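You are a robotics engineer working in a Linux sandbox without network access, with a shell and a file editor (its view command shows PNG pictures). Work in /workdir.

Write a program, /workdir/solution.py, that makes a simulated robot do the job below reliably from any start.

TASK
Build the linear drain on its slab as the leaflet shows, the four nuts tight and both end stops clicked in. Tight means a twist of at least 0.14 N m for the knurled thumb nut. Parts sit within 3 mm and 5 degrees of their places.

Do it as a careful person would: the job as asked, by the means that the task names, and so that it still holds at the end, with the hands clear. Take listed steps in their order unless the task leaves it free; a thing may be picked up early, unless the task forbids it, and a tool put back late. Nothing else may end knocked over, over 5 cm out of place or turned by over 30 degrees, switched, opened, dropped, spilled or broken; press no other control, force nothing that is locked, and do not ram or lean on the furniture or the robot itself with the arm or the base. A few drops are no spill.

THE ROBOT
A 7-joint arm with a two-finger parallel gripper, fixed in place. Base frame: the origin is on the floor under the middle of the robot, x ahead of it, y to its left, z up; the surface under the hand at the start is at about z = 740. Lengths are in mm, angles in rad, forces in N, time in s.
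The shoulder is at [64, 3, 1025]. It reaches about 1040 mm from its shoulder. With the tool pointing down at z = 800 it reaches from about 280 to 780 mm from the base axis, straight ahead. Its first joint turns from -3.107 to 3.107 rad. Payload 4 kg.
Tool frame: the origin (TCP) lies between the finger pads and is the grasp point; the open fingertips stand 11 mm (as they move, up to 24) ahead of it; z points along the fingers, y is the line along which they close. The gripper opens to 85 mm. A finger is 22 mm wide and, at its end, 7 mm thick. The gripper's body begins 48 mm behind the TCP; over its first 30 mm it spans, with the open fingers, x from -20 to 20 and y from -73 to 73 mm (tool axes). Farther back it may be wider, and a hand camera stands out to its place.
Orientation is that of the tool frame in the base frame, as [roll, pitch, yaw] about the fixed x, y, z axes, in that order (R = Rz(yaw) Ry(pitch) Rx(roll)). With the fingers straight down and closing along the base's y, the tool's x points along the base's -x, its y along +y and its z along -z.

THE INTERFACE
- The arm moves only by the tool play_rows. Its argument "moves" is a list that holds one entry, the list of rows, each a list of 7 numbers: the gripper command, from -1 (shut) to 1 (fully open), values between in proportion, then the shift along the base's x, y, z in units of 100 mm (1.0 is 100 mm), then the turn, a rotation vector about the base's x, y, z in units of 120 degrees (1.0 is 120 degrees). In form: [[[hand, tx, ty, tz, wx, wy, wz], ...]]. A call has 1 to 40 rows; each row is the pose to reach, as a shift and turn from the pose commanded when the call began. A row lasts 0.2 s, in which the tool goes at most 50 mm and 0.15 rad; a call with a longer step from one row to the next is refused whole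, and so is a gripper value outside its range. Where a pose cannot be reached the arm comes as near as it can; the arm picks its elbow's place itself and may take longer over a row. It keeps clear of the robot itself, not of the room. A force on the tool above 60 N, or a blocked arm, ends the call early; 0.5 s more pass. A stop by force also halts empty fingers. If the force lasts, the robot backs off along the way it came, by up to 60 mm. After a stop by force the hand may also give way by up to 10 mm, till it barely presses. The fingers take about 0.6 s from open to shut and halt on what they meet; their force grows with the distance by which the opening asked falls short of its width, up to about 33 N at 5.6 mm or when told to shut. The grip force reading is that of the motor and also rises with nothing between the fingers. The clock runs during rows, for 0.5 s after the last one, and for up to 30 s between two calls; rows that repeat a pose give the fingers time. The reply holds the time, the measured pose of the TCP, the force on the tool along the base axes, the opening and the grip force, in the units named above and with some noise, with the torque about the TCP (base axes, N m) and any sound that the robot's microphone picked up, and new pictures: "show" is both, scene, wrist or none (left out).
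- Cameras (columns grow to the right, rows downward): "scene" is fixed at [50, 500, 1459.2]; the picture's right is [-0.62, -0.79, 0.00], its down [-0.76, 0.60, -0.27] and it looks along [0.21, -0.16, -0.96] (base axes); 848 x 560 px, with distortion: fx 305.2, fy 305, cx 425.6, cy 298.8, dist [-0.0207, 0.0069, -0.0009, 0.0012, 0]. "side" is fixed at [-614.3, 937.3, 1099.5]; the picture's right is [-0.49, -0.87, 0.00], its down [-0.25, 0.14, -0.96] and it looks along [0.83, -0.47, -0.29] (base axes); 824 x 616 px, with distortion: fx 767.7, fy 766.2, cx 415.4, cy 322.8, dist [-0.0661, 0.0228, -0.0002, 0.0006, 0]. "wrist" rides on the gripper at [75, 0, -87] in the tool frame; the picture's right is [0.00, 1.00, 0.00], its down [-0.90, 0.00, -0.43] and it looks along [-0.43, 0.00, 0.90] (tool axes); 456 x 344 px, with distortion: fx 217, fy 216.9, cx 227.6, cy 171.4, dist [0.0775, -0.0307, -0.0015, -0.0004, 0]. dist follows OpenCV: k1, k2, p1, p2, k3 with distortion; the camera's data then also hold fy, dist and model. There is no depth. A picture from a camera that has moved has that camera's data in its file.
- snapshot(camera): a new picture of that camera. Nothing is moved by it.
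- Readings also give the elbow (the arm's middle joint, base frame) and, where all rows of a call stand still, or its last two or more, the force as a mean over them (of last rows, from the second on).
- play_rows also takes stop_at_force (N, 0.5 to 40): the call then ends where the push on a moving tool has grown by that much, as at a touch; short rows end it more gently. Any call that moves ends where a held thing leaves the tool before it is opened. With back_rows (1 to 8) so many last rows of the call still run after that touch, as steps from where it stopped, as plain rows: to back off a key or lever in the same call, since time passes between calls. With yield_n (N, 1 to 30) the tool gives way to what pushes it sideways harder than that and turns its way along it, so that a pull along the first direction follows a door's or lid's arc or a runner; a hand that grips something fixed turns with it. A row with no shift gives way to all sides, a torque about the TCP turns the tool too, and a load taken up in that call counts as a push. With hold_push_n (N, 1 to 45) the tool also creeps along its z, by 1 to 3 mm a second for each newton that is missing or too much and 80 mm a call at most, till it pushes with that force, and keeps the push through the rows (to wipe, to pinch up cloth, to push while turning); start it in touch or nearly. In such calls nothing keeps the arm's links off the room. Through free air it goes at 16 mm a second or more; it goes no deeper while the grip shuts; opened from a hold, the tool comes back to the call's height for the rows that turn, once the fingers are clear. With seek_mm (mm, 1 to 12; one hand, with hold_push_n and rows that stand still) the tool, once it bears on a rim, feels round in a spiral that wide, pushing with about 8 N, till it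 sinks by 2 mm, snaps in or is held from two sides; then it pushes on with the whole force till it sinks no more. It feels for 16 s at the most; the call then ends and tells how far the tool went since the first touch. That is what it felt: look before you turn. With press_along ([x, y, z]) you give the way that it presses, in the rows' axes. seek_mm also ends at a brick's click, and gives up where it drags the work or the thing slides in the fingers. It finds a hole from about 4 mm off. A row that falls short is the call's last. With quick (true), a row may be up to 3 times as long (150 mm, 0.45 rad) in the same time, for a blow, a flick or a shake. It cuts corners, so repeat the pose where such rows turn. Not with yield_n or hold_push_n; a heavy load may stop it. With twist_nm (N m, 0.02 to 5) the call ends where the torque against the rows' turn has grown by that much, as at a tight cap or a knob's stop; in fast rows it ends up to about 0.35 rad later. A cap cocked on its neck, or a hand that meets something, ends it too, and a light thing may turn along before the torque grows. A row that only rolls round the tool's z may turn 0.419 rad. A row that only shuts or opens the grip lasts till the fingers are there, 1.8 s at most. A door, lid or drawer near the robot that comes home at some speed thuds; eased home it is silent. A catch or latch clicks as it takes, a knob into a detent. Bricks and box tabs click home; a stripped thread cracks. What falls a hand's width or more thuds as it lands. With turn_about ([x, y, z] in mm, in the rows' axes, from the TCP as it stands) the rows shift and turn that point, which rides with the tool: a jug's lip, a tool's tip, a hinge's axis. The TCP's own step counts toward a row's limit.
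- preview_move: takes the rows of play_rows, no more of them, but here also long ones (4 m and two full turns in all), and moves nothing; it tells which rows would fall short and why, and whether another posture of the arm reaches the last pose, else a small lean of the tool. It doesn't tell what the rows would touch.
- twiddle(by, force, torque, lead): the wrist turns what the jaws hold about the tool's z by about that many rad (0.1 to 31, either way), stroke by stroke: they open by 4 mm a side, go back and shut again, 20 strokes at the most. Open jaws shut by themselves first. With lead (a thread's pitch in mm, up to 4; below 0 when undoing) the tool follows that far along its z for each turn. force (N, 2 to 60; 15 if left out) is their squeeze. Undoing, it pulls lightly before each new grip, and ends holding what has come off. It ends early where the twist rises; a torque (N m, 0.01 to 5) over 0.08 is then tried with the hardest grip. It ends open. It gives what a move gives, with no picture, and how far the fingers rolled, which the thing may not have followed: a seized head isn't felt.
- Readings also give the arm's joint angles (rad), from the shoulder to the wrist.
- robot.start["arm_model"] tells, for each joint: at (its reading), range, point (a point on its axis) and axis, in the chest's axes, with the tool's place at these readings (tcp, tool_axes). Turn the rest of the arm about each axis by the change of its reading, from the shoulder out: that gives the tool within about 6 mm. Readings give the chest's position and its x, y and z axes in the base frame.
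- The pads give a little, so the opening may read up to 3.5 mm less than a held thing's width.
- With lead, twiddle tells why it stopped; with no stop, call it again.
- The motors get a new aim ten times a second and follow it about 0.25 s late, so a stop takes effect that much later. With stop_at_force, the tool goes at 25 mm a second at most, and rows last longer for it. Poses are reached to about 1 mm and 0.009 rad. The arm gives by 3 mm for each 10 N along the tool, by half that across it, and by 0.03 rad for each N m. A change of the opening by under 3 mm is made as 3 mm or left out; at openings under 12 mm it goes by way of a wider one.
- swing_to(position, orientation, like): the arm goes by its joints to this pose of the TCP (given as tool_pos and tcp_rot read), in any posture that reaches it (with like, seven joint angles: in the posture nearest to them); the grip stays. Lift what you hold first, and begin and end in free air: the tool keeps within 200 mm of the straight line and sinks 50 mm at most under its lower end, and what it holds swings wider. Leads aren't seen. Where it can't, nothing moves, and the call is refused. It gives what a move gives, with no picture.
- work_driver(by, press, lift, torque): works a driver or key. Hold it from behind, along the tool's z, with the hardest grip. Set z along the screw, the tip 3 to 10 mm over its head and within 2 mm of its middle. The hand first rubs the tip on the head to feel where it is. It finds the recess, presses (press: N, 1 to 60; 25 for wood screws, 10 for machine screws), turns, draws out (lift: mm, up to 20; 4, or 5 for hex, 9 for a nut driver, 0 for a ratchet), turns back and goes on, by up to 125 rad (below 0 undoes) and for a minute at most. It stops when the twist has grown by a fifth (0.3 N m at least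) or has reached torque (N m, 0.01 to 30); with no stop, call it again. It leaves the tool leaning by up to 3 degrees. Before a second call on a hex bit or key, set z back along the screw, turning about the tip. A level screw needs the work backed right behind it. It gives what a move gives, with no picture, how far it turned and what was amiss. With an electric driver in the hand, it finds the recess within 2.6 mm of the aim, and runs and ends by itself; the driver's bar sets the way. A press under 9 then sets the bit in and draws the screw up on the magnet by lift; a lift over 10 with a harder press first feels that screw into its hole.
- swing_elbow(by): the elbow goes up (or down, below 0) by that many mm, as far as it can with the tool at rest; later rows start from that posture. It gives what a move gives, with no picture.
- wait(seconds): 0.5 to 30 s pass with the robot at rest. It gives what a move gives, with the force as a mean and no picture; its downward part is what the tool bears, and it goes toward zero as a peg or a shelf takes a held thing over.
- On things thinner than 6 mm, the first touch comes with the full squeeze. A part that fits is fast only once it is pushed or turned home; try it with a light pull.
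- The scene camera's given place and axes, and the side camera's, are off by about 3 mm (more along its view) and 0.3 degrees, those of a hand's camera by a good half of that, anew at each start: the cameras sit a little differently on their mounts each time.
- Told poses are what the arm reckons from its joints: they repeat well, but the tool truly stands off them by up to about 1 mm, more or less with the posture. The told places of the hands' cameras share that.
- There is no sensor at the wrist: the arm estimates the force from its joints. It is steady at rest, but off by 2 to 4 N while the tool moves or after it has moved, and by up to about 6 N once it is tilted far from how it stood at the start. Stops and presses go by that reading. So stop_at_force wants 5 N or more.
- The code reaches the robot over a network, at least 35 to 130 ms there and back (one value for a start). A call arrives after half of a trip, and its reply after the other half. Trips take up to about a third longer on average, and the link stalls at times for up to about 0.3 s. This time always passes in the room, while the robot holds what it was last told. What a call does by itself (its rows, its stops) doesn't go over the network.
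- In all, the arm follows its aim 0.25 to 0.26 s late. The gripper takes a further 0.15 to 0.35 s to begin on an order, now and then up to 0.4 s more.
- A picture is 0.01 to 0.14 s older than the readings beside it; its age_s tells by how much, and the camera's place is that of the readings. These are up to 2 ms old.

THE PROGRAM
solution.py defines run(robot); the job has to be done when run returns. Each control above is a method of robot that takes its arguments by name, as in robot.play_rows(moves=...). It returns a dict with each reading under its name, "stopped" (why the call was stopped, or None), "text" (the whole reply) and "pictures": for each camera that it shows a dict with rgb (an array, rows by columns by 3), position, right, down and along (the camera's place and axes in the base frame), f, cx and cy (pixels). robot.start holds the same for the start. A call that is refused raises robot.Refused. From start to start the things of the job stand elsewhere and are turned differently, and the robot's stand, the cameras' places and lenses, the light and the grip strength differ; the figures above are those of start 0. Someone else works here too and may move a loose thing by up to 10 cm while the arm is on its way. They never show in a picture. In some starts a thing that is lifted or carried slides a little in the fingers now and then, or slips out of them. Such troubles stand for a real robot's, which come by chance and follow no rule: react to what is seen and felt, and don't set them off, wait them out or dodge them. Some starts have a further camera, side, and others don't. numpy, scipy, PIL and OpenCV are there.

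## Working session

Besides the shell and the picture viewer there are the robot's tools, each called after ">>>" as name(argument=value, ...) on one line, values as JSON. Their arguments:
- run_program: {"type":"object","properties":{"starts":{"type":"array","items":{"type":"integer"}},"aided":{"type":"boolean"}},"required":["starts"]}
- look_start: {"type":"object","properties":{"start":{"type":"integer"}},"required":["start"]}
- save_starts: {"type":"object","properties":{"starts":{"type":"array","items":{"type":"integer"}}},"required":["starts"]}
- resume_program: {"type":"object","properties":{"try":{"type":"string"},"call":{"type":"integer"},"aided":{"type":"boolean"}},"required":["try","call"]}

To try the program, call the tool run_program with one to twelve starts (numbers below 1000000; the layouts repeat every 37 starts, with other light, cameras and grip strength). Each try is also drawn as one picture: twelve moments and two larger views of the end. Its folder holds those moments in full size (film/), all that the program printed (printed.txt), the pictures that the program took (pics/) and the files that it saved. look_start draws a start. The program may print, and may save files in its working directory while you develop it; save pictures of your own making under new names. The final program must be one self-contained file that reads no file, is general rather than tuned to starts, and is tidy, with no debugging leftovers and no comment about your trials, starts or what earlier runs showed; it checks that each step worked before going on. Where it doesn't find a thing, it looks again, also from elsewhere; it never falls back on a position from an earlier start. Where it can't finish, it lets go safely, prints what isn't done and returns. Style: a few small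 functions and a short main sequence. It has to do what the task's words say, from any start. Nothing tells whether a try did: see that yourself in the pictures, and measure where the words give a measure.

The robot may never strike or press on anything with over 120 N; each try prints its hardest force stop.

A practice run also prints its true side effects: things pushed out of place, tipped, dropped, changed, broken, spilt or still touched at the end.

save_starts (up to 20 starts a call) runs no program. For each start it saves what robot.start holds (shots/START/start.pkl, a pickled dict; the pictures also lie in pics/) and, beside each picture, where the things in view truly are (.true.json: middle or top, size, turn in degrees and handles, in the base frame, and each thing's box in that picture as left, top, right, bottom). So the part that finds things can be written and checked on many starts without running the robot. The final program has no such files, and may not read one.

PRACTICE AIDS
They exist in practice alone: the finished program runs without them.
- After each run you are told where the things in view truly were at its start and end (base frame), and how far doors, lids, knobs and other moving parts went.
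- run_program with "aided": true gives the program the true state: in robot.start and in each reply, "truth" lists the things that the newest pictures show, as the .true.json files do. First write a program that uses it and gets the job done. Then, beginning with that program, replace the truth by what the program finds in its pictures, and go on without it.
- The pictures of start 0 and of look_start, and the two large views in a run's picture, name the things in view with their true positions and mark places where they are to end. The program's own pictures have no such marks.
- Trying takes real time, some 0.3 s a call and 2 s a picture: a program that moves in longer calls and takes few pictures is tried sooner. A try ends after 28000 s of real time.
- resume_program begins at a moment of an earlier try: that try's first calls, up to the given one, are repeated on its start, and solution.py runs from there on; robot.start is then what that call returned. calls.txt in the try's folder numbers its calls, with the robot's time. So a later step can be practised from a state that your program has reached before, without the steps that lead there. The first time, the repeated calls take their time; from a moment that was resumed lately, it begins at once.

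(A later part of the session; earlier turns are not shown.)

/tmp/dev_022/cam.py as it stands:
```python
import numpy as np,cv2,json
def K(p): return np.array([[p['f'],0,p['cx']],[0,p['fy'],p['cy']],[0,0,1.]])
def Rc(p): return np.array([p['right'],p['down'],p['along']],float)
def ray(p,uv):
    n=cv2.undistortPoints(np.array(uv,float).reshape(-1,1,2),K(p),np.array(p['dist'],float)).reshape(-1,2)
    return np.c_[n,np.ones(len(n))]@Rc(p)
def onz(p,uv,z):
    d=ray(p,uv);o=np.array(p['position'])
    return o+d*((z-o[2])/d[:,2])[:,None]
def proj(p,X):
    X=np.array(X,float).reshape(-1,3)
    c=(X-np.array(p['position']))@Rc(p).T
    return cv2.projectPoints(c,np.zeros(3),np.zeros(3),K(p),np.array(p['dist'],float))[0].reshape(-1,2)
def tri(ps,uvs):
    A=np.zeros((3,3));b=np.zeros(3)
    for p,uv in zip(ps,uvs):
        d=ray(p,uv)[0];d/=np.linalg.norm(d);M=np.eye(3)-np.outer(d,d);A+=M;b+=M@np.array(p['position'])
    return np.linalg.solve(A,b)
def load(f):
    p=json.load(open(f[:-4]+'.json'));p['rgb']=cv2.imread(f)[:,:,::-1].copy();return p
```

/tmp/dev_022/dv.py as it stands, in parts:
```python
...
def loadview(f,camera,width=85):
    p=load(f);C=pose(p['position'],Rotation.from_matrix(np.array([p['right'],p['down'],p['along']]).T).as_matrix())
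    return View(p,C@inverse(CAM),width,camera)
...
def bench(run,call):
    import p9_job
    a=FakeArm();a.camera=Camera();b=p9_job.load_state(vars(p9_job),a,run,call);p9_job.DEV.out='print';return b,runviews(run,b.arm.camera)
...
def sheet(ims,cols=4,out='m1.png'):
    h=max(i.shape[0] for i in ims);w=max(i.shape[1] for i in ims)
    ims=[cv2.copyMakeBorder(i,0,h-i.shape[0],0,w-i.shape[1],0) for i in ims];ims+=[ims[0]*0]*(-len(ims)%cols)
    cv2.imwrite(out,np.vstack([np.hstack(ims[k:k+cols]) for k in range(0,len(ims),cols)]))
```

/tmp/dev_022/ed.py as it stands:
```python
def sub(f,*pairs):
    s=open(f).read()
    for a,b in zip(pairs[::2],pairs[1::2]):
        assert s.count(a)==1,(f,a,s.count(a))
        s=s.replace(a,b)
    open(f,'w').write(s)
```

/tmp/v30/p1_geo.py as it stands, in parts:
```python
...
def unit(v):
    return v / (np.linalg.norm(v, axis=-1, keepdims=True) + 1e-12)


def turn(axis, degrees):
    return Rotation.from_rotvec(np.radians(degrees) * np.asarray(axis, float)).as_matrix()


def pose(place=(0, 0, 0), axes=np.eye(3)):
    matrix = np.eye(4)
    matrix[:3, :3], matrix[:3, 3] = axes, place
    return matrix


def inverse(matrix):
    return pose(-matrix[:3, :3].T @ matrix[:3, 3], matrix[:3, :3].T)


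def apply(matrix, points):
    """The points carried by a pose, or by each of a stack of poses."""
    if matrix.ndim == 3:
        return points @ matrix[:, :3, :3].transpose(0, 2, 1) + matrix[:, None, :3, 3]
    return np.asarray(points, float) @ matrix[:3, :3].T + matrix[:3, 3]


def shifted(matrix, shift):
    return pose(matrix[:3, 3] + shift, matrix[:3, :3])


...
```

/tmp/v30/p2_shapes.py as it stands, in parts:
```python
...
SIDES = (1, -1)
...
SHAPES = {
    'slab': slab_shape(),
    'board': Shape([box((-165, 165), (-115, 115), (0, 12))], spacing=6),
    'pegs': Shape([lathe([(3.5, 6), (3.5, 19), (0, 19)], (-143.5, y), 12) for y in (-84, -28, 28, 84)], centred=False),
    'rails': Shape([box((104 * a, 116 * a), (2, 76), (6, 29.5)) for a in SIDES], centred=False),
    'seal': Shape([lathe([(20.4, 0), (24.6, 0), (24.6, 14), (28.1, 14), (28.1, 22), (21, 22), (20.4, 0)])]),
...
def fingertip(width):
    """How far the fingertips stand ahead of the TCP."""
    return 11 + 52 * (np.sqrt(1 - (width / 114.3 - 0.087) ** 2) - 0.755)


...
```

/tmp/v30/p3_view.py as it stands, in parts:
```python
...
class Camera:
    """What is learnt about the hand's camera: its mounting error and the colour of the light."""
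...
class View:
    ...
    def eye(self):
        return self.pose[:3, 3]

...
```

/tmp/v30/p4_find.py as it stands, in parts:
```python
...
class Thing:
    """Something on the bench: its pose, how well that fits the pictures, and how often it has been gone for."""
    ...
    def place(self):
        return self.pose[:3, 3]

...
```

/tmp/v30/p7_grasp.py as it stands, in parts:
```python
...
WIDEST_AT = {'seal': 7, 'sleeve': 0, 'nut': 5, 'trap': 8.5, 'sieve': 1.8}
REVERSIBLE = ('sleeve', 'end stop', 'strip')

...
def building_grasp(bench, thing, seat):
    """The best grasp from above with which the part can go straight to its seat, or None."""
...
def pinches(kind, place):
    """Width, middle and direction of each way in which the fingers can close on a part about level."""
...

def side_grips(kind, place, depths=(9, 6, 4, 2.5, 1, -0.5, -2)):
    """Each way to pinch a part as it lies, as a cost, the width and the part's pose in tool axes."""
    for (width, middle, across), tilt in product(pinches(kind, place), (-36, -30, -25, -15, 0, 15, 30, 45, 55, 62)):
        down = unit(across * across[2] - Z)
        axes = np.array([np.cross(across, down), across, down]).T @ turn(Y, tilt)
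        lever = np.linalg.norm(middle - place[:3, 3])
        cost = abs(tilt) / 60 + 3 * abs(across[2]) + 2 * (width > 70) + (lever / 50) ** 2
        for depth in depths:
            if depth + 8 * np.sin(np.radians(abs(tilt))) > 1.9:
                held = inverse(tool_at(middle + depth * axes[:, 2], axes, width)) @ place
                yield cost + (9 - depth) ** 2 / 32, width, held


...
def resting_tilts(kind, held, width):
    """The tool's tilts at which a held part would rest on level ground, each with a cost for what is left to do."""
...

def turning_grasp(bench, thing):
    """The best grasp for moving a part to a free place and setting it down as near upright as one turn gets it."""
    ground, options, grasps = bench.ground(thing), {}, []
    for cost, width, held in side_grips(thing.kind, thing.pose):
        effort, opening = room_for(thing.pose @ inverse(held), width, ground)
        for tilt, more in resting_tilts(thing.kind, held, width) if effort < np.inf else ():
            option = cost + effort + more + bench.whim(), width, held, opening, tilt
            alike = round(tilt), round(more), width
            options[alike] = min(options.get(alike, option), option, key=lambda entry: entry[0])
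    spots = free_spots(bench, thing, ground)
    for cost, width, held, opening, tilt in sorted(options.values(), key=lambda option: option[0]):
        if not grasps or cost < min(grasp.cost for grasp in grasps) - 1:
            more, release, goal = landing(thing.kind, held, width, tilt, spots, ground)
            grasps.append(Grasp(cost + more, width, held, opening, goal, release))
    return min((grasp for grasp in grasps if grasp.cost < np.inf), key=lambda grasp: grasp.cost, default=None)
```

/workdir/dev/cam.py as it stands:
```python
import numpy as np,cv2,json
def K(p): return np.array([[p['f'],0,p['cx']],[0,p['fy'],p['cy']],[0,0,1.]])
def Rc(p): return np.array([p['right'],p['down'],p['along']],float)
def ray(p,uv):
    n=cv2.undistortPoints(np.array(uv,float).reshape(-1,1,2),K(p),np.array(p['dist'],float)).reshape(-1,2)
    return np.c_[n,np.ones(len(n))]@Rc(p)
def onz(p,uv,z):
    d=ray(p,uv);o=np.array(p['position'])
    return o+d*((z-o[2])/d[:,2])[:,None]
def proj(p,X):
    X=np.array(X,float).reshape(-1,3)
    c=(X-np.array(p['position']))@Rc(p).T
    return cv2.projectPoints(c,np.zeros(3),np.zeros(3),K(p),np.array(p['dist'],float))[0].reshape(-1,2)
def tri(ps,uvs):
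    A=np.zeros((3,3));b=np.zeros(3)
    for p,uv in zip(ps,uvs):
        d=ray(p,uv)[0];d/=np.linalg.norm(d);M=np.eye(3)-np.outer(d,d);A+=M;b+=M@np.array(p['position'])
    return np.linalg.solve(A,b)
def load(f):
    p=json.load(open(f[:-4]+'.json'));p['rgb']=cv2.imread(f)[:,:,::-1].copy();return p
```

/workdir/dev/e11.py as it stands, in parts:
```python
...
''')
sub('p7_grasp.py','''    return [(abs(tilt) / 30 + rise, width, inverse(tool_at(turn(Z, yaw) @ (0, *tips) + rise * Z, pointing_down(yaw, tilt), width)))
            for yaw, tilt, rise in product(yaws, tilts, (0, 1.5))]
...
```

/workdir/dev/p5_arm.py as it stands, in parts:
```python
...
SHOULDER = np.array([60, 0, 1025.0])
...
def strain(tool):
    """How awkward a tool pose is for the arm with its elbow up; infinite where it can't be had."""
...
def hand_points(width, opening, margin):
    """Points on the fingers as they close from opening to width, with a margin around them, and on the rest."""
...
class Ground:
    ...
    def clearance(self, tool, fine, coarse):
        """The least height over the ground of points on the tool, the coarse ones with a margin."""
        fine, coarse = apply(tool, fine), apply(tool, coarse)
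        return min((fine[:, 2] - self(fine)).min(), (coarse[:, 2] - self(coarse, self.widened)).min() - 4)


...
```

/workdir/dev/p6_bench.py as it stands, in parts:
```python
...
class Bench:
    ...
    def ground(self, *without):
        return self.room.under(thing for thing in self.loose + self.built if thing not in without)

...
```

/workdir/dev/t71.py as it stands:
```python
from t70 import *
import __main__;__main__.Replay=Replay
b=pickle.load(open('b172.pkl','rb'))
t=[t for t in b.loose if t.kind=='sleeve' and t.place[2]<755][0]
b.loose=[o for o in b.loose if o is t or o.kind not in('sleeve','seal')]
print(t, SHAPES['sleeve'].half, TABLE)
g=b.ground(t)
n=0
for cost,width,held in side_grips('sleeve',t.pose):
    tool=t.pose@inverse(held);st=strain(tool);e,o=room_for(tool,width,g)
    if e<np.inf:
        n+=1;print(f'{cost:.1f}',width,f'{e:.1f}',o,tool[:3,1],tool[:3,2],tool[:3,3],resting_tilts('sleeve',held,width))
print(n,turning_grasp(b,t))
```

```bash
cd /workdir/dev; cat >> t71.py <<'E'
print('board local',apply(inverse(b.boards[0].pose),t.place),b.boards[0].shape.half,(inverse(b.boards[0].pose)@t.pose)[:3,2])
rows=[]
for cost,width,held in side_grips('sleeve',t.pose):
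    tool=t.pose@inverse(held);st=strain(tool);op=round(width+5)
    cl=g.clearance(tool,*hand_points(round(width),op,0.5))
    rows.append((cl,cost,width,st,tool[:3,1].round(2),tool[:3,2].round(2),tool[:3,3].round(0),[(round(a),round(c,1)) for a,c in resting_tilts('sleeve',held,width)]))
for r in sorted(rows,key=lambda r:-r[0])[:30]: print(*[f'{x:.1f}' if isinstance(x,float) else x for x in r])
print()
for r in sorted([r for r in rows if r[3]<np.inf],key=lambda r:-r[0])[:20]: print(*[f'{x:.1f}' if isinstance(x,float) else x for x in r])
E
python3 t71.py | tail -70
python3 - <<'E'
import cv2
from dv import sheet
sheet([cv2.resize(cv2.imread(f'/workdir/runs/035_start172/pics/{n}_wrist.png'),None,fx=1.6,fy=1.6) for n in ('000','120','280','436')],2)
E
```

```text
<sleeve [664.1 152.5 748.3] z[ 0.95 -0.32 -0.  ] x71.4 s0.94> [ 8.9  8.9 16. ] 740
0 None
board local [  -0.74 -133.32    1.92] [165. 115.   6.] [ 0.46 -0.89 -0.  ]
6.6 4.3 17.8 inf [-0.32 -0.95  0.  ] [-0.47  0.16 -0.87] [676. 148. 770.] [(60, np.float64(1.0)), (-30, np.float64(8.0))]
6.6 4.3 17.8 inf [ 0.32  0.95 -0.  ] [-0.47  0.16 -0.87] [676. 148. 770.] [(30, np.float64(8.0))]
6.0 3.2 17.8 inf [-0.32 -0.95  0.  ] [-0.4   0.13 -0.91] [674. 149. 770.] [(65, np.float64(1.1)), (-25, np.float64(7.9))]
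5.4 4.4 17.8 inf [-0.32 -0.95  0.  ] [-0.56  0.19 -0.81] [678. 148. 769.] [(54, np.float64(0.9)), (-36, np.float64(8.1))]
5.3 3.3 17.8 inf [-0.32 -0.95  0.  ] [-0.47  0.16 -0.87] [675. 149. 769.] [(60, np.float64(1.0)), (-30, np.float64(8.0))]
5.3 3.3 17.8 inf [ 0.32  0.95 -0.  ] [-0.47  0.16 -0.87] [675. 149. 769.] [(30, np.float64(8.0))]
4.6 2.4 17.8 inf [-0.32 -0.95  0.  ] [-0.4   0.13 -0.91] [673. 149. 769.] [(65, np.float64(1.1)), (-25, np.float64(7.9))]
4.2 3.4 17.8 inf [-0.32 -0.95  0.  ] [-0.56  0.19 -0.81] [678. 148. 768.] [(54, np.float64(0.9)), (-36, np.float64(8.1))]
4.0 2.5 17.8 inf [-0.32 -0.95  0.  ] [-0.47  0.16 -0.87] [675. 149. 768.] [(60, np.float64(1.0)), (-30, np.float64(8.0))]
4.0 2.5 17.8 inf [ 0.32  0.95 -0.  ] [-0.47  0.16 -0.87] [675. 149. 768.] [(30, np.float64(8.0))]
3.6 4.5 17.8 inf [ 0.32  0.95 -0.  ] [-0.67  0.23 -0.71] [681. 147. 766.] [(45, np.float64(8.2))]
3.0 2.6 17.8 inf [-0.32 -0.95  0.  ] [-0.56  0.19 -0.81] [677. 148. 767.] [(54, np.float64(0.9)), (-36, np.float64(8.1))]
2.5 3.6 17.8 inf [ 0.32  0.95 -0.  ] [-0.67  0.23 -0.71] [680. 147. 765.] [(45, np.float64(8.2))]
1.7 1.9 17.8 inf [-0.32 -0.95  0.  ] [-0.56  0.19 -0.81] [676. 149. 765.] [(54, np.float64(0.9)), (-36, np.float64(8.1))]
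1.5 2.8 17.8 inf [ 0.32  0.95 -0.  ] [-0.67  0.23 -0.71] [679. 147. 764.] [(45, np.float64(8.2))]
1.1 1.8 17.8 inf [-0.32 -0.95  0.  ] [-0.47  0.16 -0.87] [674. 149. 767.] [(60, np.float64(1.0)), (-30, np.float64(8.0))]
1.1 1.8 17.8 inf [ 0.32  0.95 -0.  ] [-0.47  0.16 -0.87] [674. 149. 767.] [(30, np.float64(8.0))]
0.5 1.4 17.8 inf [-0.32 -0.95  0.  ] [-0.56  0.19 -0.81] [675. 149. 764.] [(54, np.float64(0.9))]
0.4 2.1 17.8 inf [ 0.32  0.95 -0.  ] [-0.67  0.23 -0.71] [678. 148. 763.] []
0.3 5.3 17.8 inf [0.3  0.89 0.34] [-0.38  0.44 -0.81] [674. 141. 769.] [(30, np.float64(8.0))]
0.3 5.3 17.8 2.3 [-0.3  -0.89 -0.34] [-0.38  0.44 -0.81] [674. 141. 769.] [(60, np.float64(1.0)), (-30, np.float64(8.0))]
0.3 5.3 17.8 inf [ 0.3   0.89 -0.34] [-0.57 -0.12 -0.81] [679. 156. 769.] [(30, np.float64(8.0))]
0.3 5.3 17.8 inf [-0.3  -0.89  0.34] [-0.57 -0.12 -0.81] [679. 156. 769.] [(60, np.float64(1.0)), (-30, np.float64(8.0))]
0.2 1.7 17.8 inf [-0.32 -0.95  0.  ] [-0.4   0.13 -0.91] [673. 150. 767.] [(65, np.float64(1.1)), (-25, np.float64(7.9))]
0.1 2.3 17.8 0.1 [-0.3  -0.89 -0.34] [ 0.11  0.32 -0.94] [662. 146. 768.] [(0, np.float64(7.5))]
0.1 2.3 17.8 inf [0.3  0.89 0.34] [ 0.11  0.32 -0.94] [662. 146. 768.] [(0, np.float64(7.5))]
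-0.2 1.3 17.8 inf [-0.32 -0.95  0.  ] [-0.47  0.16 -0.87] [673. 149. 765.] [(60, np.float64(1.0)), (-30, np.float64(8.0))]
-0.2 1.3 17.8 inf [ 0.32  0.95 -0.  ] [-0.47  0.16 -0.87] [673. 149. 765.] [(30, np.float64(8.0))]
-0.3 2.3 17.8 0.5 [-0.32 -0.95  0.  ] [-0.25  0.08 -0.97] [670. 151. 770.] [(-15, np.float64(7.7))]
-0.3 2.3 17.8 inf [ 0.32  0.95 -0.  ] [-0.25  0.08 -0.97] [670. 151. 770.] [(15, np.float64(7.7))]

0.3 5.3 17.8 2.3 [-0.3  -0.89 -0.34] [-0.38  0.44 -0.81] [674. 141. 769.] [(60, np.float64(1.0)), (-30, np.float64(8.0))]
0.1 2.3 17.8 0.1 [-0.3  -0.89 -0.34] [ 0.11  0.32 -0.94] [662. 146. 768.] [(0, np.float64(7.5))]
-0.3 2.3 17.8 0.5 [-0.32 -0.95  0.  ] [-0.25  0.08 -0.97] [670. 151. 770.] [(-15, np.float64(7.7))]
-0.3 4.3 17.8 0.7 [-0.3  -0.89 -0.34] [-0.3   0.43 -0.85] [671. 142. 769.] [(65, np.float64(1.1)), (-25, np.float64(7.9))]
-0.4 3.3 17.8 0.0 [-0.3  -0.89 -0.34] [-0.14  0.4  -0.91] [667. 144. 769.] [(-15, np.float64(7.7))]
-0.4 3.3 17.8 0.5 [-0.3  -0.89 -0.34] [ 0.35  0.23 -0.91] [656. 147. 769.] [(15, np.float64(7.8))]
-0.9 4.3 17.8 2.3 [-0.3  -0.89 -0.34] [-0.38  0.44 -0.81] [673. 142. 768.] [(60, np.float64(1.0)), (-30, np.float64(8.0))]
-1.3 1.8 17.8 0.1 [-0.3  -0.89 -0.34] [ 0.11  0.32 -0.94] [662. 146. 767.] [(0, np.float64(7.5))]
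-1.6 3.4 17.8 0.7 [-0.3  -0.89 -0.34] [-0.3   0.43 -0.85] [671. 143. 768.] [(65, np.float64(1.1)), (-25, np.float64(7.9))]
-1.8 1.6 17.8 0.5 [-0.32 -0.95  0.  ] [-0.25  0.08 -0.97] [669. 151. 769.] [(-15, np.float64(7.7))]
-1.8 2.6 17.8 0.0 [-0.3  -0.89 -0.34] [-0.14  0.4  -0.91] [667. 144. 767.] [(-15, np.float64(7.7))]
-1.8 2.6 17.8 0.5 [-0.3  -0.89 -0.34] [ 0.35  0.23 -0.91] [657. 148. 767.] [(15, np.float64(7.8))]
-2.2 3.5 17.8 2.2 [-0.3  -0.89 -0.34] [-0.38  0.44 -0.81] [673. 143. 767.] [(60, np.float64(1.0)), (-30, np.float64(8.0))]
-2.9 2.8 17.8 0.7 [-0.3  -0.89 -0.34] [-0.3   0.43 -0.85] [670. 143. 766.] [(65, np.float64(1.1)), (-25, np.float64(7.9))]
-3.2 2.1 17.8 0.5 [-0.3  -0.89 -0.34] [ 0.35  0.23 -0.91] [657. 148. 766.] [(15, np.float64(7.8))]
-3.2 2.1 17.8 0.0 [-0.3  -0.89 -0.34] [-0.14  0.4  -0.91] [667. 145. 766.] [(-15, np.float64(7.7))]
-3.2 1.0 17.8 0.5 [-0.32 -0.95  0.  ] [-0.25  0.08 -0.97] [669. 151. 767.] [(-15, np.float64(7.7))]
-3.2 1.3 17.8 0.1 [-0.3  -0.89 -0.34] [ 0.11  0.32 -0.94] [662. 147. 765.] [(0, np.float64(7.5))]
-3.4 2.8 17.8 2.2 [-0.3  -0.89 -0.34] [-0.38  0.44 -0.81] [672. 143. 765.] [(60, np.float64(1.0)), (-30, np.float64(8.0))]
-4.2 2.2 17.8 0.7 [-0.3  -0.89 -0.34] [-0.3   0.43 -0.85] [670. 144. 765.] [(65, np.float64(1.1)), (-25, np.float64(7.9))]
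```

View /workdir/dev/m1.png

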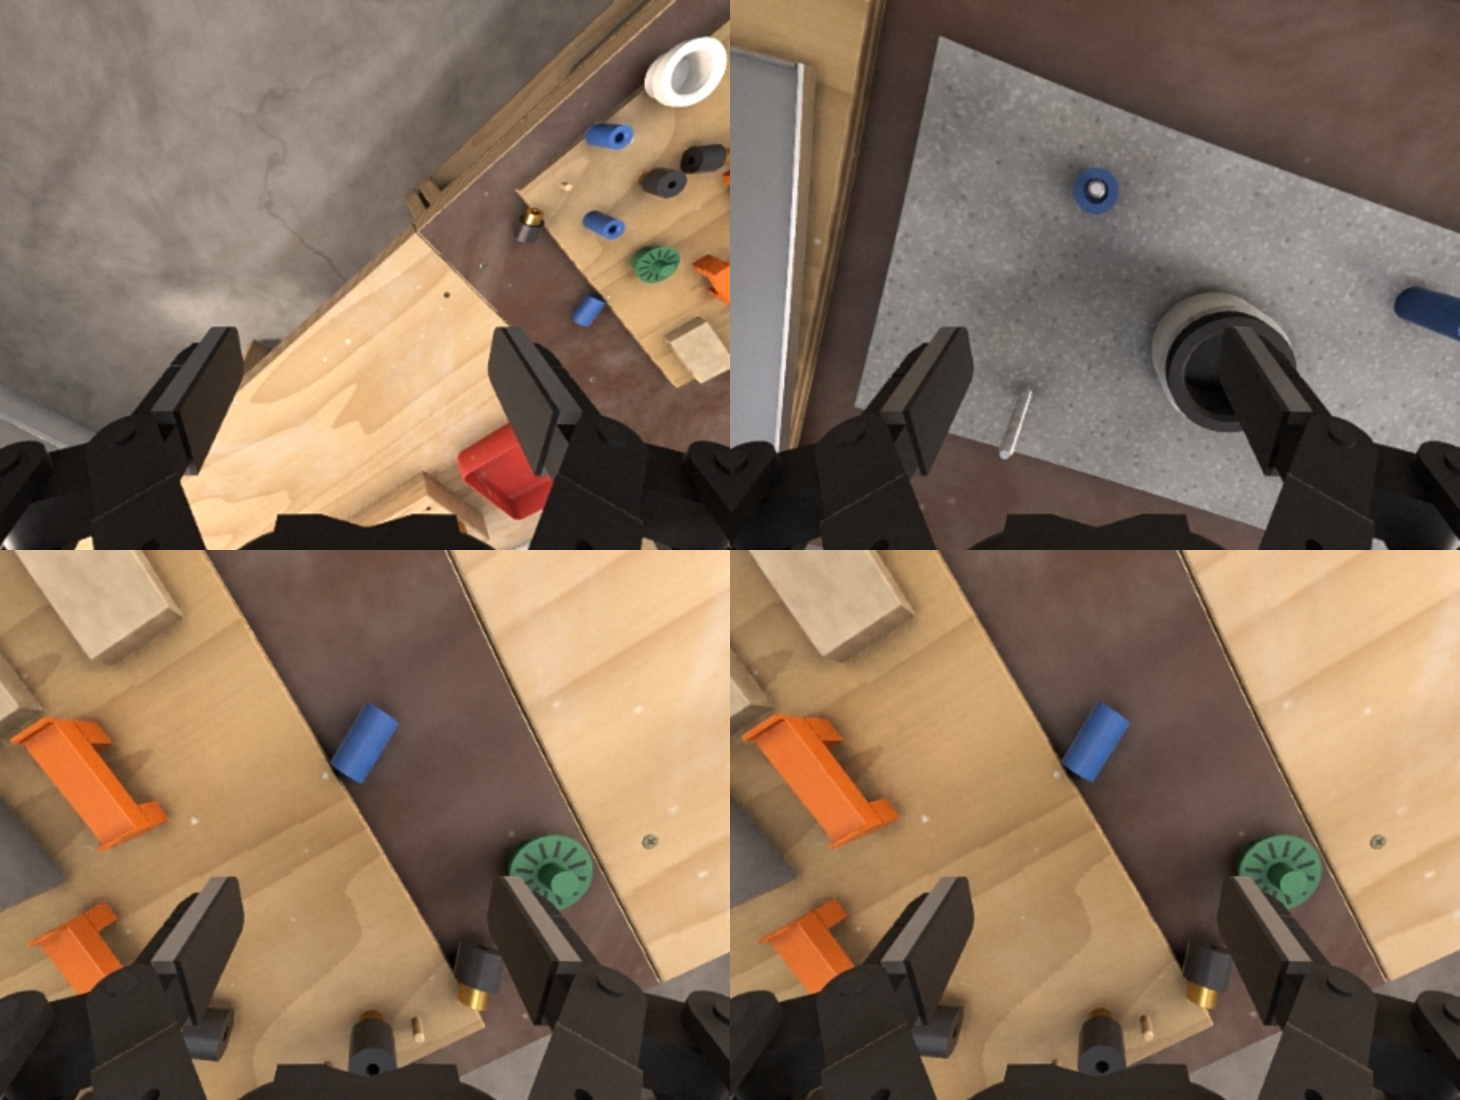

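```bash
cd /workdir; ls -d runs/*_start24 runs/*_start61 runs/*_start98 runs/*_start135 2>/dev/null; for d in runs/*_start24 runs/*_start61 runs/*_start98 runs/*_start135; do echo == $d; tail -3 $d/printed.txt | cut -c1-200; grep -a "turning <sleeve\|NO GRASP" $d/log.txt 2>/dev/null | head -3 | cut -c1-250; done; nproc; cd dev; grep -n "SHAPES = " -B3 -A45 p*.py | cut -d- -f3- | head -120; grep -n "^class Thing" -A30 p4_find.py; cat build.py
```

```text
runs/018_start61
runs/021_start98
runs/026_start135
== runs/*_start24
== runs/018_start61
  File "solution.py", line 1078, in carry
    raise Mishap(f'the arm did not get there with the {self.thing.kind}')
<run_path>.Mishap: the arm did not get there with the nut
turning <sleeve [664.4 151.4 748.7] z[0.94 -0.34 0.] x70.1 s0.95> 10.33 17.80 23 tool [-0.34 -0.94 0. -0. -0. -1.] <sleeve [684.4 127.8 748.7] z[1. 0. -0.] x90.0 s1.00> [-0. 0. -1.]
turning <sleeve [684.9 127.4 748.7] z[1. -0.02 0.] x89.0 s0.95> 8.37 17.80 32 tool [-0.02 -1. 0. -0. -0. -1.] <sleeve [684.4 127.8 748.7] z[1. 0. -0.] x90.0 s1.00> [-0. 0. -1.]
turning <sleeve [684.1 127.3 748.7] z[1. -0.02 0.] x89.1 s0.94> 8.37 17.80 32 tool [-0.02 -1. 0. -0. -0. -1.] <sleeve [684.4 127.8 748.7] z[1. -0. 0.] x90.0 s1.00> [-0. 0. -1.]
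== runs/021_start98
The drain is built.
turning <sleeve [663.7 152.5 747.6] z[0.95 -0.31 0.] x-18.3 s0.86> 12.38 17.80 23 tool [-0.31 -0.95 0. -0.25 0.08 -0.97] <sleeve [624.8 51.7 747.6] z[0.87 -0.5 -0.] x60.0 s1.00> [-0.22 0.13 -0.97]
turning <sleeve [623.6 50.6 747.6] z[0.87 -0.5 0.] x60.3 s0.92> 4.08 17.80 28 tool [-0.5 -0.87 0. -0.37 0.21 -0.91] <sleeve [624.8 51.7 754.7] z[-0. -0. 1.] x90.0 s1.00> [-0. 0.91 -0.42]
== runs/026_start135
The drain is built.
turning <sleeve [663.5 152.1 747.9] z[0.95 -0.32 0.] x71.5 s0.88> 11.62 17.80 23 tool [-0.32 -0.95 0. -0.25 0.08 -0.97] <sleeve [623.6 51.3 747.9] z[0.87 -0.5 -0.] x60.0 s1.00> [-0.22 0.13 -0.97]
turning <sleeve [623.5 49.7 747.9] z[0.87 -0.49 0.] x60.6 s0.93> 4.09 17.80 28 tool [-0.49 -0.87 0. -0.37 0.21 -0.91] <sleeve [615.8 59. 755.] z[-0. -0. 1.] x96.3 s1.00> [-0. 0.91 -0.42]
2
                 + [box((-8, 8), (23.5 * a, 25.5 * a), (23.5, 27.5)) for a in SIDES])


p2_shapes.py:40:SHAPES = {
    'slab': slab_shape(),
    'board': Shape([box((-165, 165), (-115, 115), (0, 12))], spacing=6),
    'pegs': Shape([lathe([(3.5, 6), (3.5, 19), (0, 19)], (-143.5, y), 12) for y in (-84, -28, 28, 84)], centred=False),
    'rails': Shape([box((104 * a, 116 * a), (2, 76), (6, 29.5)) for a in SIDES], centred=False),
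    'seal': Shape([lathe([(20.4, 0), (24.6, 0), (24.6, 14), (28.1, 14), (28.1, 22), (21, 22), (20.4, 0)])]),
    'sleeve': Shape([lathe([(3.6, 0), (8.9, 0), (8.9, 32), (3.6, 32), (3.6, 0)], sides=24)]),
    'channel': channel_shape(),
    'nut': Shape([lathe([(3.1, 0), (7.2, 0), (7.2, 10), (11.4, 10), (11.4, 28), (3.1, 28), (3.1, 0)], sides=24)]),
    'end stop': Shape([box((-5, 5), (-25.5, 25.5), (0, 32))]),
    'trap': Shape([lathe([(0, 0), (15.8, 0), (16.5, 2), (16.5, 17), (22.3, 17), (22.3, 27), (15, 27), (14, 24),
                          (14, 3)])], [lathe([(14, 3), (0, 3)])]),
    'sieve': Shape([lathe([(0, 0), (12.5, 0), (13.5, 15.6), (19.4, 15.6), (19.4, 18), (6, 18), (6, 30), (0, 30)])]),
    'bridge': bridge_shape(),
    'carrier': carrier_shape(),
    'plate': Shape([box((-125, 125), (-23, 23), (8.9, 9))], [box((-125, 125), (-23, 23), (0, 8.9))], 4, shiny=True),
    'strip': Shape([box((-39.5, 39.5), (-19.5, 19.5), (0, 12))]),
}


def fingertip(width):
    """How far the fingertips stand ahead of the TCP."""
    return 11 + 52 * (np.sqrt(1 - (width / 114.3 - 0.087) ** 2) - 0.755)


def finger_blocks(width):
    """Pads, fingers and their links in tool axes, as ranges of x, y and z."""
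    tip, inner = fingertip(width), width / 2
    spans = ((11, inner, inner + 7, tip - 38, tip), (11, inner + 7, inner + 10, tip - 9, tip - 5),
             (10, inner + 7, inner + 13.5, tip - 42, tip - 9), (12, inner + 3, inner + 34, -60, tip - 39),
             (20, 0, 64 + inner / 4, -95, tip - 72 + inner / 3))
    return [((-x, x), (a * y0, a * y1), (z0, z1)) for x, y0, y1, z0, z1 in spans for a in SIDES]


# The palm with the wrist, the camera, the box opposite it and the arm's own camera.
BODY_BLOCKS = [((-38, 38), (-38, 38), (-350, -80)), ((38, 98), (-14, 14), (-125, -80)),
               ((-54, -38), (-24, 24), (-124, -80)), ((38, 80), (-48, 48), (-168, -141))]
14:class Thing:
15-    """Something on the bench: its pose, how well that fits the pictures, and how often it has been gone for."""
16-
17-    def __init__(self, kind, place, score=1.0):
18-        self.kind, self.shape, self.pose, self.score, self.tries = kind, SHAPES[kind], place, score, 0
19-
20-    def __repr__(self): return f'<{self.kind} {self.place.round(1)} z{self.pose[:3, 2].round(2)} x{heading(self.pose[:3, 0]):.1f} s{self.score:.2f}>'  # DEV
21-    @property
22-    def place(self):
23-        return self.pose[:3, 3]
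24-
25-    def overlaps(self, other):
26-        apart = np.abs(apply(inverse(self.pose), other.place))
27-        return bool(np.all(apart < self.shape.half + 0.7 * other.shape.half.min()))
28-
29-
30-def rest_turns(kind):
31-    """The ways in which a thing of this kind may be lying about."""
32-    if kind in ROUND:
33-        tilts = (0, 23, 47, 71, 92) + (113, 135, 157, 180) * (kind != 'sleeve')
34-        return [turn(Z, yaw) @ turn(Y, tilt) for tilt in tilts
35-                for yaw in np.linspace(0, 360, 1 + int(17.5 * np.sin(np.radians(tilt)) ** 0.5), endpoint=False)]
36-    faces = {'bridge': [turn(X, tilt) for tilt in (0, 28, -28, 90, -90, 180)] + [turn(Y, 90), turn(Y, -90)],
37-             'end stop': [turn(X, tilt) for tilt in (0, 35, -35, 90)] + [turn(Y, tilt) for tilt in (90, 48, -48)],
38-             'strip': [np.eye(3), turn(X, 90)]}
39-    yaws = range(0, 180, 10 if kind in LARGE else 15)
40-    return [turn(Z, yaw) @ face for face in faces.get(kind, [np.eye(3)]) for yaw in yaws]
41-
42-
43-def resting(shape, axes, spots, ground):
44-    """Poses of a shape that is turned by axes and let down on the ground at each spot."""
import sys,glob,re
dev='--final' not in sys.argv
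files=sorted(glob.glob('/workdir/dev/p[0-9]_*.py'))+[a for a in sys.argv[1:] if a.endswith('.py')]
out=''
for f in files:
    s=open(f).read();s=re.sub(r'^from p\d_\w+ import \*\n','',s,flags=re.M)
    if not dev: s=re.sub(r'  (\S.*)  # DEVDEDENT',r'\1',s)
    if not dev: s=''.join(l for l in s.splitlines(True) if '# DEV' not in l)
    out+=s
open('/workdir/solution.py','w').write(out);compile(out,'solution.py','exec');print(out.count('\n'),'lines')tail: cannot open 'runs/*_start24/printed.txt' for reading: No such file or directory
```

```bash
cd /workdir/dev; cp p7_grasp.py /tmp/p7_035.py; cp p8_hand.py /tmp/p8_035.py; python3 - <<'E'
from ed import sub
sub('p7_grasp.py',
'''def side_grips(kind, place, depths=(9, 6, 4, 2.5, 1, -0.5, -2)):
    """Each way to pinch a part as it lies, as a cost, the width and the part's pose in tool axes."""
    for (width, middle, across), tilt in product(pinches(kind, place), (-36, -30, -25, -15, 0, 15, 30, 45, 55, 62)):
''',
'''def off_centre(kind, place):
    """The same pinches moved sideways toward the part's ends, for where its middle is out of the fingers' reach."""
    for (width, middle, across), share in product(pinches(kind, place), (-0.8, -0.45, 0.45, 0.8)):
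        sideways = unit(np.cross(across, Z))
        extent = ((apply(place, SHAPES[kind].points) - middle) @ sideways * np.sign(share)).max()
        yield width, middle + share * min(extent, 30) * sideways, across


def side_grips(kind, place, depths=(9, 6, 4, 2.5, 1, -0.5, -2), ways=pinches):
    """Each way to pinch a part as it lies, as a cost, the width and the part's pose in tool axes."""
    for (width, middle, across), tilt in product(ways(kind, place), (-36, -30, -25, -15, 0, 15, 30, 45, 55, 62)):
''',
'''def turning_grasp(bench, thing):''','''def turning_grasp(bench, thing, ways=pinches):''',
'''side_grips(thing.kind, thing.pose):''','''side_grips(thing.kind, thing.pose, ways=ways):''')
E
cat > t72.py <<'E'
from t70 import *
import __main__;__main__.Replay=Replay
b=pickle.load(open('b172.pkl','rb'))
def tell(t,g):
    if not g: return None
    tool=t.pose@inverse(g.held);return f'cost {g.cost:.1f} w{g.width:.0f} o{g.opening} y{tool[:3,1]} z{tool[:3,2]} tips-mid {apply(inverse(t.pose),apply(tool,Z*fingertip(g.width)))} -> {Thing(t.kind,g.goal)}'
if __name__=='__main__':
    t=[t for t in b.loose if t.kind=='sleeve' and t.place[2]<755][0]
    b.loose=[o for o in b.loose if o is t or o.kind not in('sleeve','seal')]
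    t0=time.time();g=turning_grasp(b,t,off_centre);print(tell(t,g),time.time()-t0)
    t.pose=g.goal;print(tell(t,turning_grasp(b,t)))
E
python3 t72.py
cat > t73.py <<'E'
# offline: parts lying at random against the edges of the boards and the slab
from t72 import *
rng=np.random.default_rng(int(sys.argv[1]));b.loose=[]
POST={'sleeve':[turn(Y,90)],'nut':[turn(Y,90),turn(Y,75)],'end stop':[turn(Y,90)],'bridge':[turn(Y,90),turn(X,180)],'strip':[np.eye(3)],'sieve':[turn(Y,25),turn(Y,155)],'trap':[turn(Y,71),turn(X,180)],'seal':[turn(X,180)]}
t0=time.time()
for kind in sys.argv[2].split(','):
    kind=kind.replace('_',' ');res=[]
    while len(res)<int(sys.argv[3]):
        base=[b.slab,b.slab,*b.boards][rng.integers(4)];h=base.shape.half;ax=rng.integers(2);side=rng.choice([-1,1])
        axes=turn(Z,rng.uniform(0,360))@POST[kind][rng.integers(len(POST[kind]))];pts=SHAPES[kind].points@axes.T
        n=base.pose[:3,ax]*side;loc=np.zeros(3);loc[1-ax]=rng.uniform(-1,1)*h[1-ax];loc[ax]=side*(h[ax]-(pts@n).min()+rng.uniform(0.5,6))
        p=apply(base.pose,loc);p[2]=b.room.heights.min()-pts[:,2].min()
        if b.room(p+pts).max()>b.room.heights.min()+1 or b.room(p,b.room.inset)<20 or np.linalg.norm(p[:2]-SHOULDER[:2])>720: continue
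        t=Thing(kind,pose(p,axes));b.loose=[t]
        g=(kind=='strip' and building_grasp(b,t,shifted(b.slab.pose,70*Z))) or turning_grasp(b,t)
        res.append(0 if g else 1 if turning_grasp(b,t,off_centre) else 2)
        if res[-1]==2: print('  stuck',kind,base.kind,apply(inverse(b.slab.pose),p).round(),(b.slab.pose[:3,:3].T@axes)[:,2].round(2),round(np.linalg.norm(p[:2]-SHOULDER[:2])))
    print(kind,np.bincount(res,minlength=3),round(time.time()-t0),flush=True)
E
(timeout 400 python3 t73.py 1 sleeve,end_stop,strip,trap 30 > o1.txt &  timeout 400 python3 t73.py 2 nut,bridge,sieve,seal 30 > o2.txt; wait); cat o1.txt o2.txt
```

```text
cost 8.2 w18 o32 y[-0.32 -0.95  0.  ] z[-0. -0. -1.] tips-mid [ 6.   -0.05 12.8 ] -> <sleeve [624.2  51.9 748.2] z[ 0.71  0.71 -0.  ] x148.2 s1.00> 1.4481618404388428
cost 4.3 w18 o28 y[ 0.71 -0.71 -0.  ] z[-0.3  -0.3  -0.91] tips-mid [ 3.63 -0.02 -1.69] -> <sleeve [624.2  51.9 755.3] z[-0.  0.  1.] x75.4 s1.00>
  stuck sleeve slab [183.   2. -11.] [-0.18  0.98  0.  ] 561
  stuck sleeve slab [182. -22. -12.] [-0.19  0.98  0.  ] 537
  stuck sleeve slab [186.  25. -11.] [0.21 0.98 0.  ] 584
  stuck sleeve board [-189.  -83.  -11.] [-0.25  0.97  0.  ] 572
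sleeve [19  7  4] 32
end stop [30  0  0] 47
strip [29  1  0] 52
trap [30  0  0] 76
  stuck nut board [190.  80.  -8.] [-0.46 -0.85  0.26] 639
  stuck nut slab [-191.   -1.   -8.] [ 0.31 -0.91  0.26] 642
  stuck nut slab [-49. 114.  -8.] [-0.83 -0.55  0.  ] 694
nut [19  8  3] 32
  stuck bridge slab [-187.  -16.   -6.] [-0.  0. -1.] 628
bridge [28  1  1] 50
sieve [29  1  0] 80
seal [30  0  0] 183
```

```bash
cd /workdir/dev; cp /tmp/p7_035.py p7_grasp.py; python3 - <<'E'
from ed import sub
sub('p7_grasp.py',
'''def side_grips(kind, place, depths=(9, 6, 4, 2.5, 1, -0.5, -2)):
    """Each way to pinch a part as it lies, as a cost, the width and the part's pose in tool axes."""
    for (width, middle, across), tilt in product(pinches(kind, place), (-36, -30, -25, -15, 0, 15, 30, 45, 55, 62)):
        down = unit(across * across[2] - Z)
        axes = np.array([np.cross(across, down), across, down]).T @ turn(Y, tilt)
        lever = np.linalg.norm(middle - place[:3, 3])
        cost = abs(tilt) / 60 + 3 * abs(across[2]) + 2 * (width > 70) + (lever / 50) ** 2
''',
'''def off_centre(kind, place, middle, across, share):
    """A pinch's middle, moved sideways by a share of the way over which both pads still meet the part."""
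    points, sideways = apply(place, SHAPES[kind].points) - middle, unit(np.cross(across, Z)) * np.sign(share)
    faces = [points[side * points @ across > (side * points @ across).max() - 0.6] for side in SIDES]
    return middle + abs(share) * sideways * (3 + min(25, *((face @ sideways).max() for face in faces)))


def side_grips(kind, place, depths=(9, 6, 4, 2.5, 1, -0.5, -2), shares=(0,)):
    """Each way to pinch a part as it lies, as a cost, the width and the part's pose in tool axes."""
    ways = [(width, off_centre(kind, place, middle, across, share), across, share)
            for (width, middle, across), share in product(pinches(kind, place), shares)]
    for (width, middle, across, share), tilt in product(ways, (-36, -30, -25, -15, 0, 15, 30, 45, 55, 62)):
        down = unit(across * across[2] - Z)
        axes = np.array([np.cross(across, down), across, down]).T @ turn(Y, tilt)
        lever = np.linalg.norm(middle - place[:3, 3])
        cost = abs(tilt) / 60 + 3 * abs(across[2]) + 2 * (width > 70) + (lever / 50) ** 2 + 4 * abs(share)
''',
'''    ground, options, grasps = bench.ground(thing), {}, []
    for cost, width, held in side_grips(thing.kind, thing.pose):''',
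'''    ground, options, grasps = bench.ground(thing), {}, []
    for cost, width, held in side_grips(thing.kind, thing.pose, shares=OFF_CENTRE if thing.tries > 1 else [0]):''',
'''REVERSIBLE = (''','''# A part that could not be had at the first go may also be pinched this far toward its ends.
OFF_CENTRE = (0, 0.35, -0.35, 0.7, -0.7, 1, -1)
REVERSIBLE = (''')
sub('t72.py','g=turning_grasp(b,t,off_centre);','t.tries=2;g=turning_grasp(b,t);','t.pose=g.goal;','t.pose=g.goal;t.tries=1;')
sub('t73.py','res.append(0 if g else 1 if turning_grasp(b,t,off_centre) else 2)','t.tries=2;res.append(0 if g else 1 if turning_grasp(b,t) else 2)')
E
python3 t72.py
(timeout 400 python3 t73.py 1 sleeve,strip 50 > o1.txt &  timeout 400 python3 t73.py 2 nut,bridge 50 > o2.txt; wait); cat o1.txt o2.txt
python3 - <<'E'
import json,glob,numpy as np
from dv import *
for f in sorted(glob.glob('/workdir/runs/035_start169/pics/*_wrist.png')):
    v=loadview(f,Camera());n=int(f.split('/')[-1][:3])
    if 130<n<420: print(n,v.tool[:3,3].round().astype(int),end='; ')
E
```

```text
cost 10.6 w18 o25 y[-0.32 -0.95  0.  ] z[-0. -0. -1.] tips-mid [ 6.   -0.05  6.65] -> <sleeve [624.2  51.9 748.2] z[ 0.71  0.71 -0.  ] x148.2 s1.00> 1.4063279628753662
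cost 4.3 w18 o28 y[ 0.71 -0.71 -0.  ] z[-0.3  -0.3  -0.91] tips-mid [ 3.63 -0.02 -1.69] -> <sleeve [624.2  51.9 755.3] z[-0.  0.  1.] x75.4 s1.00>
  stuck sleeve slab [183.   2. -11.] [-0.18  0.98  0.  ] 561
  stuck sleeve slab [182. -22. -12.] [-0.19  0.98  0.  ] 537
  stuck sleeve slab [186.  25. -11.] [0.21 0.98 0.  ] 584
  stuck sleeve board [-189.  -83.  -11.] [-0.25  0.97  0.  ] 572
  stuck sleeve slab [185. -11. -12.] [-0.22  0.98  0.  ] 548
  stuck sleeve slab [-184.   49.  -11.] [-0.2   0.98  0.  ] 683
sleeve [34 10  6] 50
strip [49  1  0] 58
  stuck nut board [190.  80.  -8.] [-0.46 -0.85  0.26] 639
  stuck nut slab [-191.   -1.   -8.] [ 0.31 -0.91  0.26] 642
  stuck nut slab [-190.  -29.   -8.] [ 0.5  -0.86 -0.  ] 618
  stuck nut slab [187.   8.  -9.] [0.43 0.87 0.26] 567
nut [34 12  4] 49
  stuck bridge slab [-187.  -16.   -6.] [-0.  0. -1.] 628
bridge [45  4  1] 77
132 [465 367 797]; 138 [413 343 845]; 140 [452 381 822]; 147 [259 510 857]; 154 [239 460 835]; 156 [ 93 659 954]; 158 [ 95 712 834]; 165 [361 488 849]; 174 [331 443 912]; 176 [481 151 835]; 179 [531 169 811]; 185 [459 470 858]; 193 [424 428 872]; 213 [443 186 835]; 215 [492 208 811]; 221 [379 390 858]; 229 [344 348 871]; 250 [554  71 817]; 252 [605  67 792]; 259 [618  46 777]; 264 [561  55 823]; 266 [614  61 799]; 273 [339 590 859]; 280 [315 541 872]; 300 [414 246 823]; 303 [433 291 799]; 309 [330 443 949]; 311 [370 298 823]; 313 [433 292 799]; 319 [330 443 949]; 321 [414 245 823]; 323 [434 291 799]; 330 [330 444 949]; 332 [370 299 823]; 334 [433 291 799]; 340 [330 444 949]; 342 [370 298 823]; 344 [433 290 799]; 350 [331 443 949]; 352 [414 244 823]; 354 [431 289 799]; 361 [618  48 772]; 366 [561  55 820]; 368 [611  73 793]; 374 [548 130 789]; 379 [493 131 835]; 381 [544 146 810]; 389 [482 224 806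]; 394 [435 199 835]; 396 [482 225 811]; 402 [258 510 858]; 411 [238 460 871]; 
```

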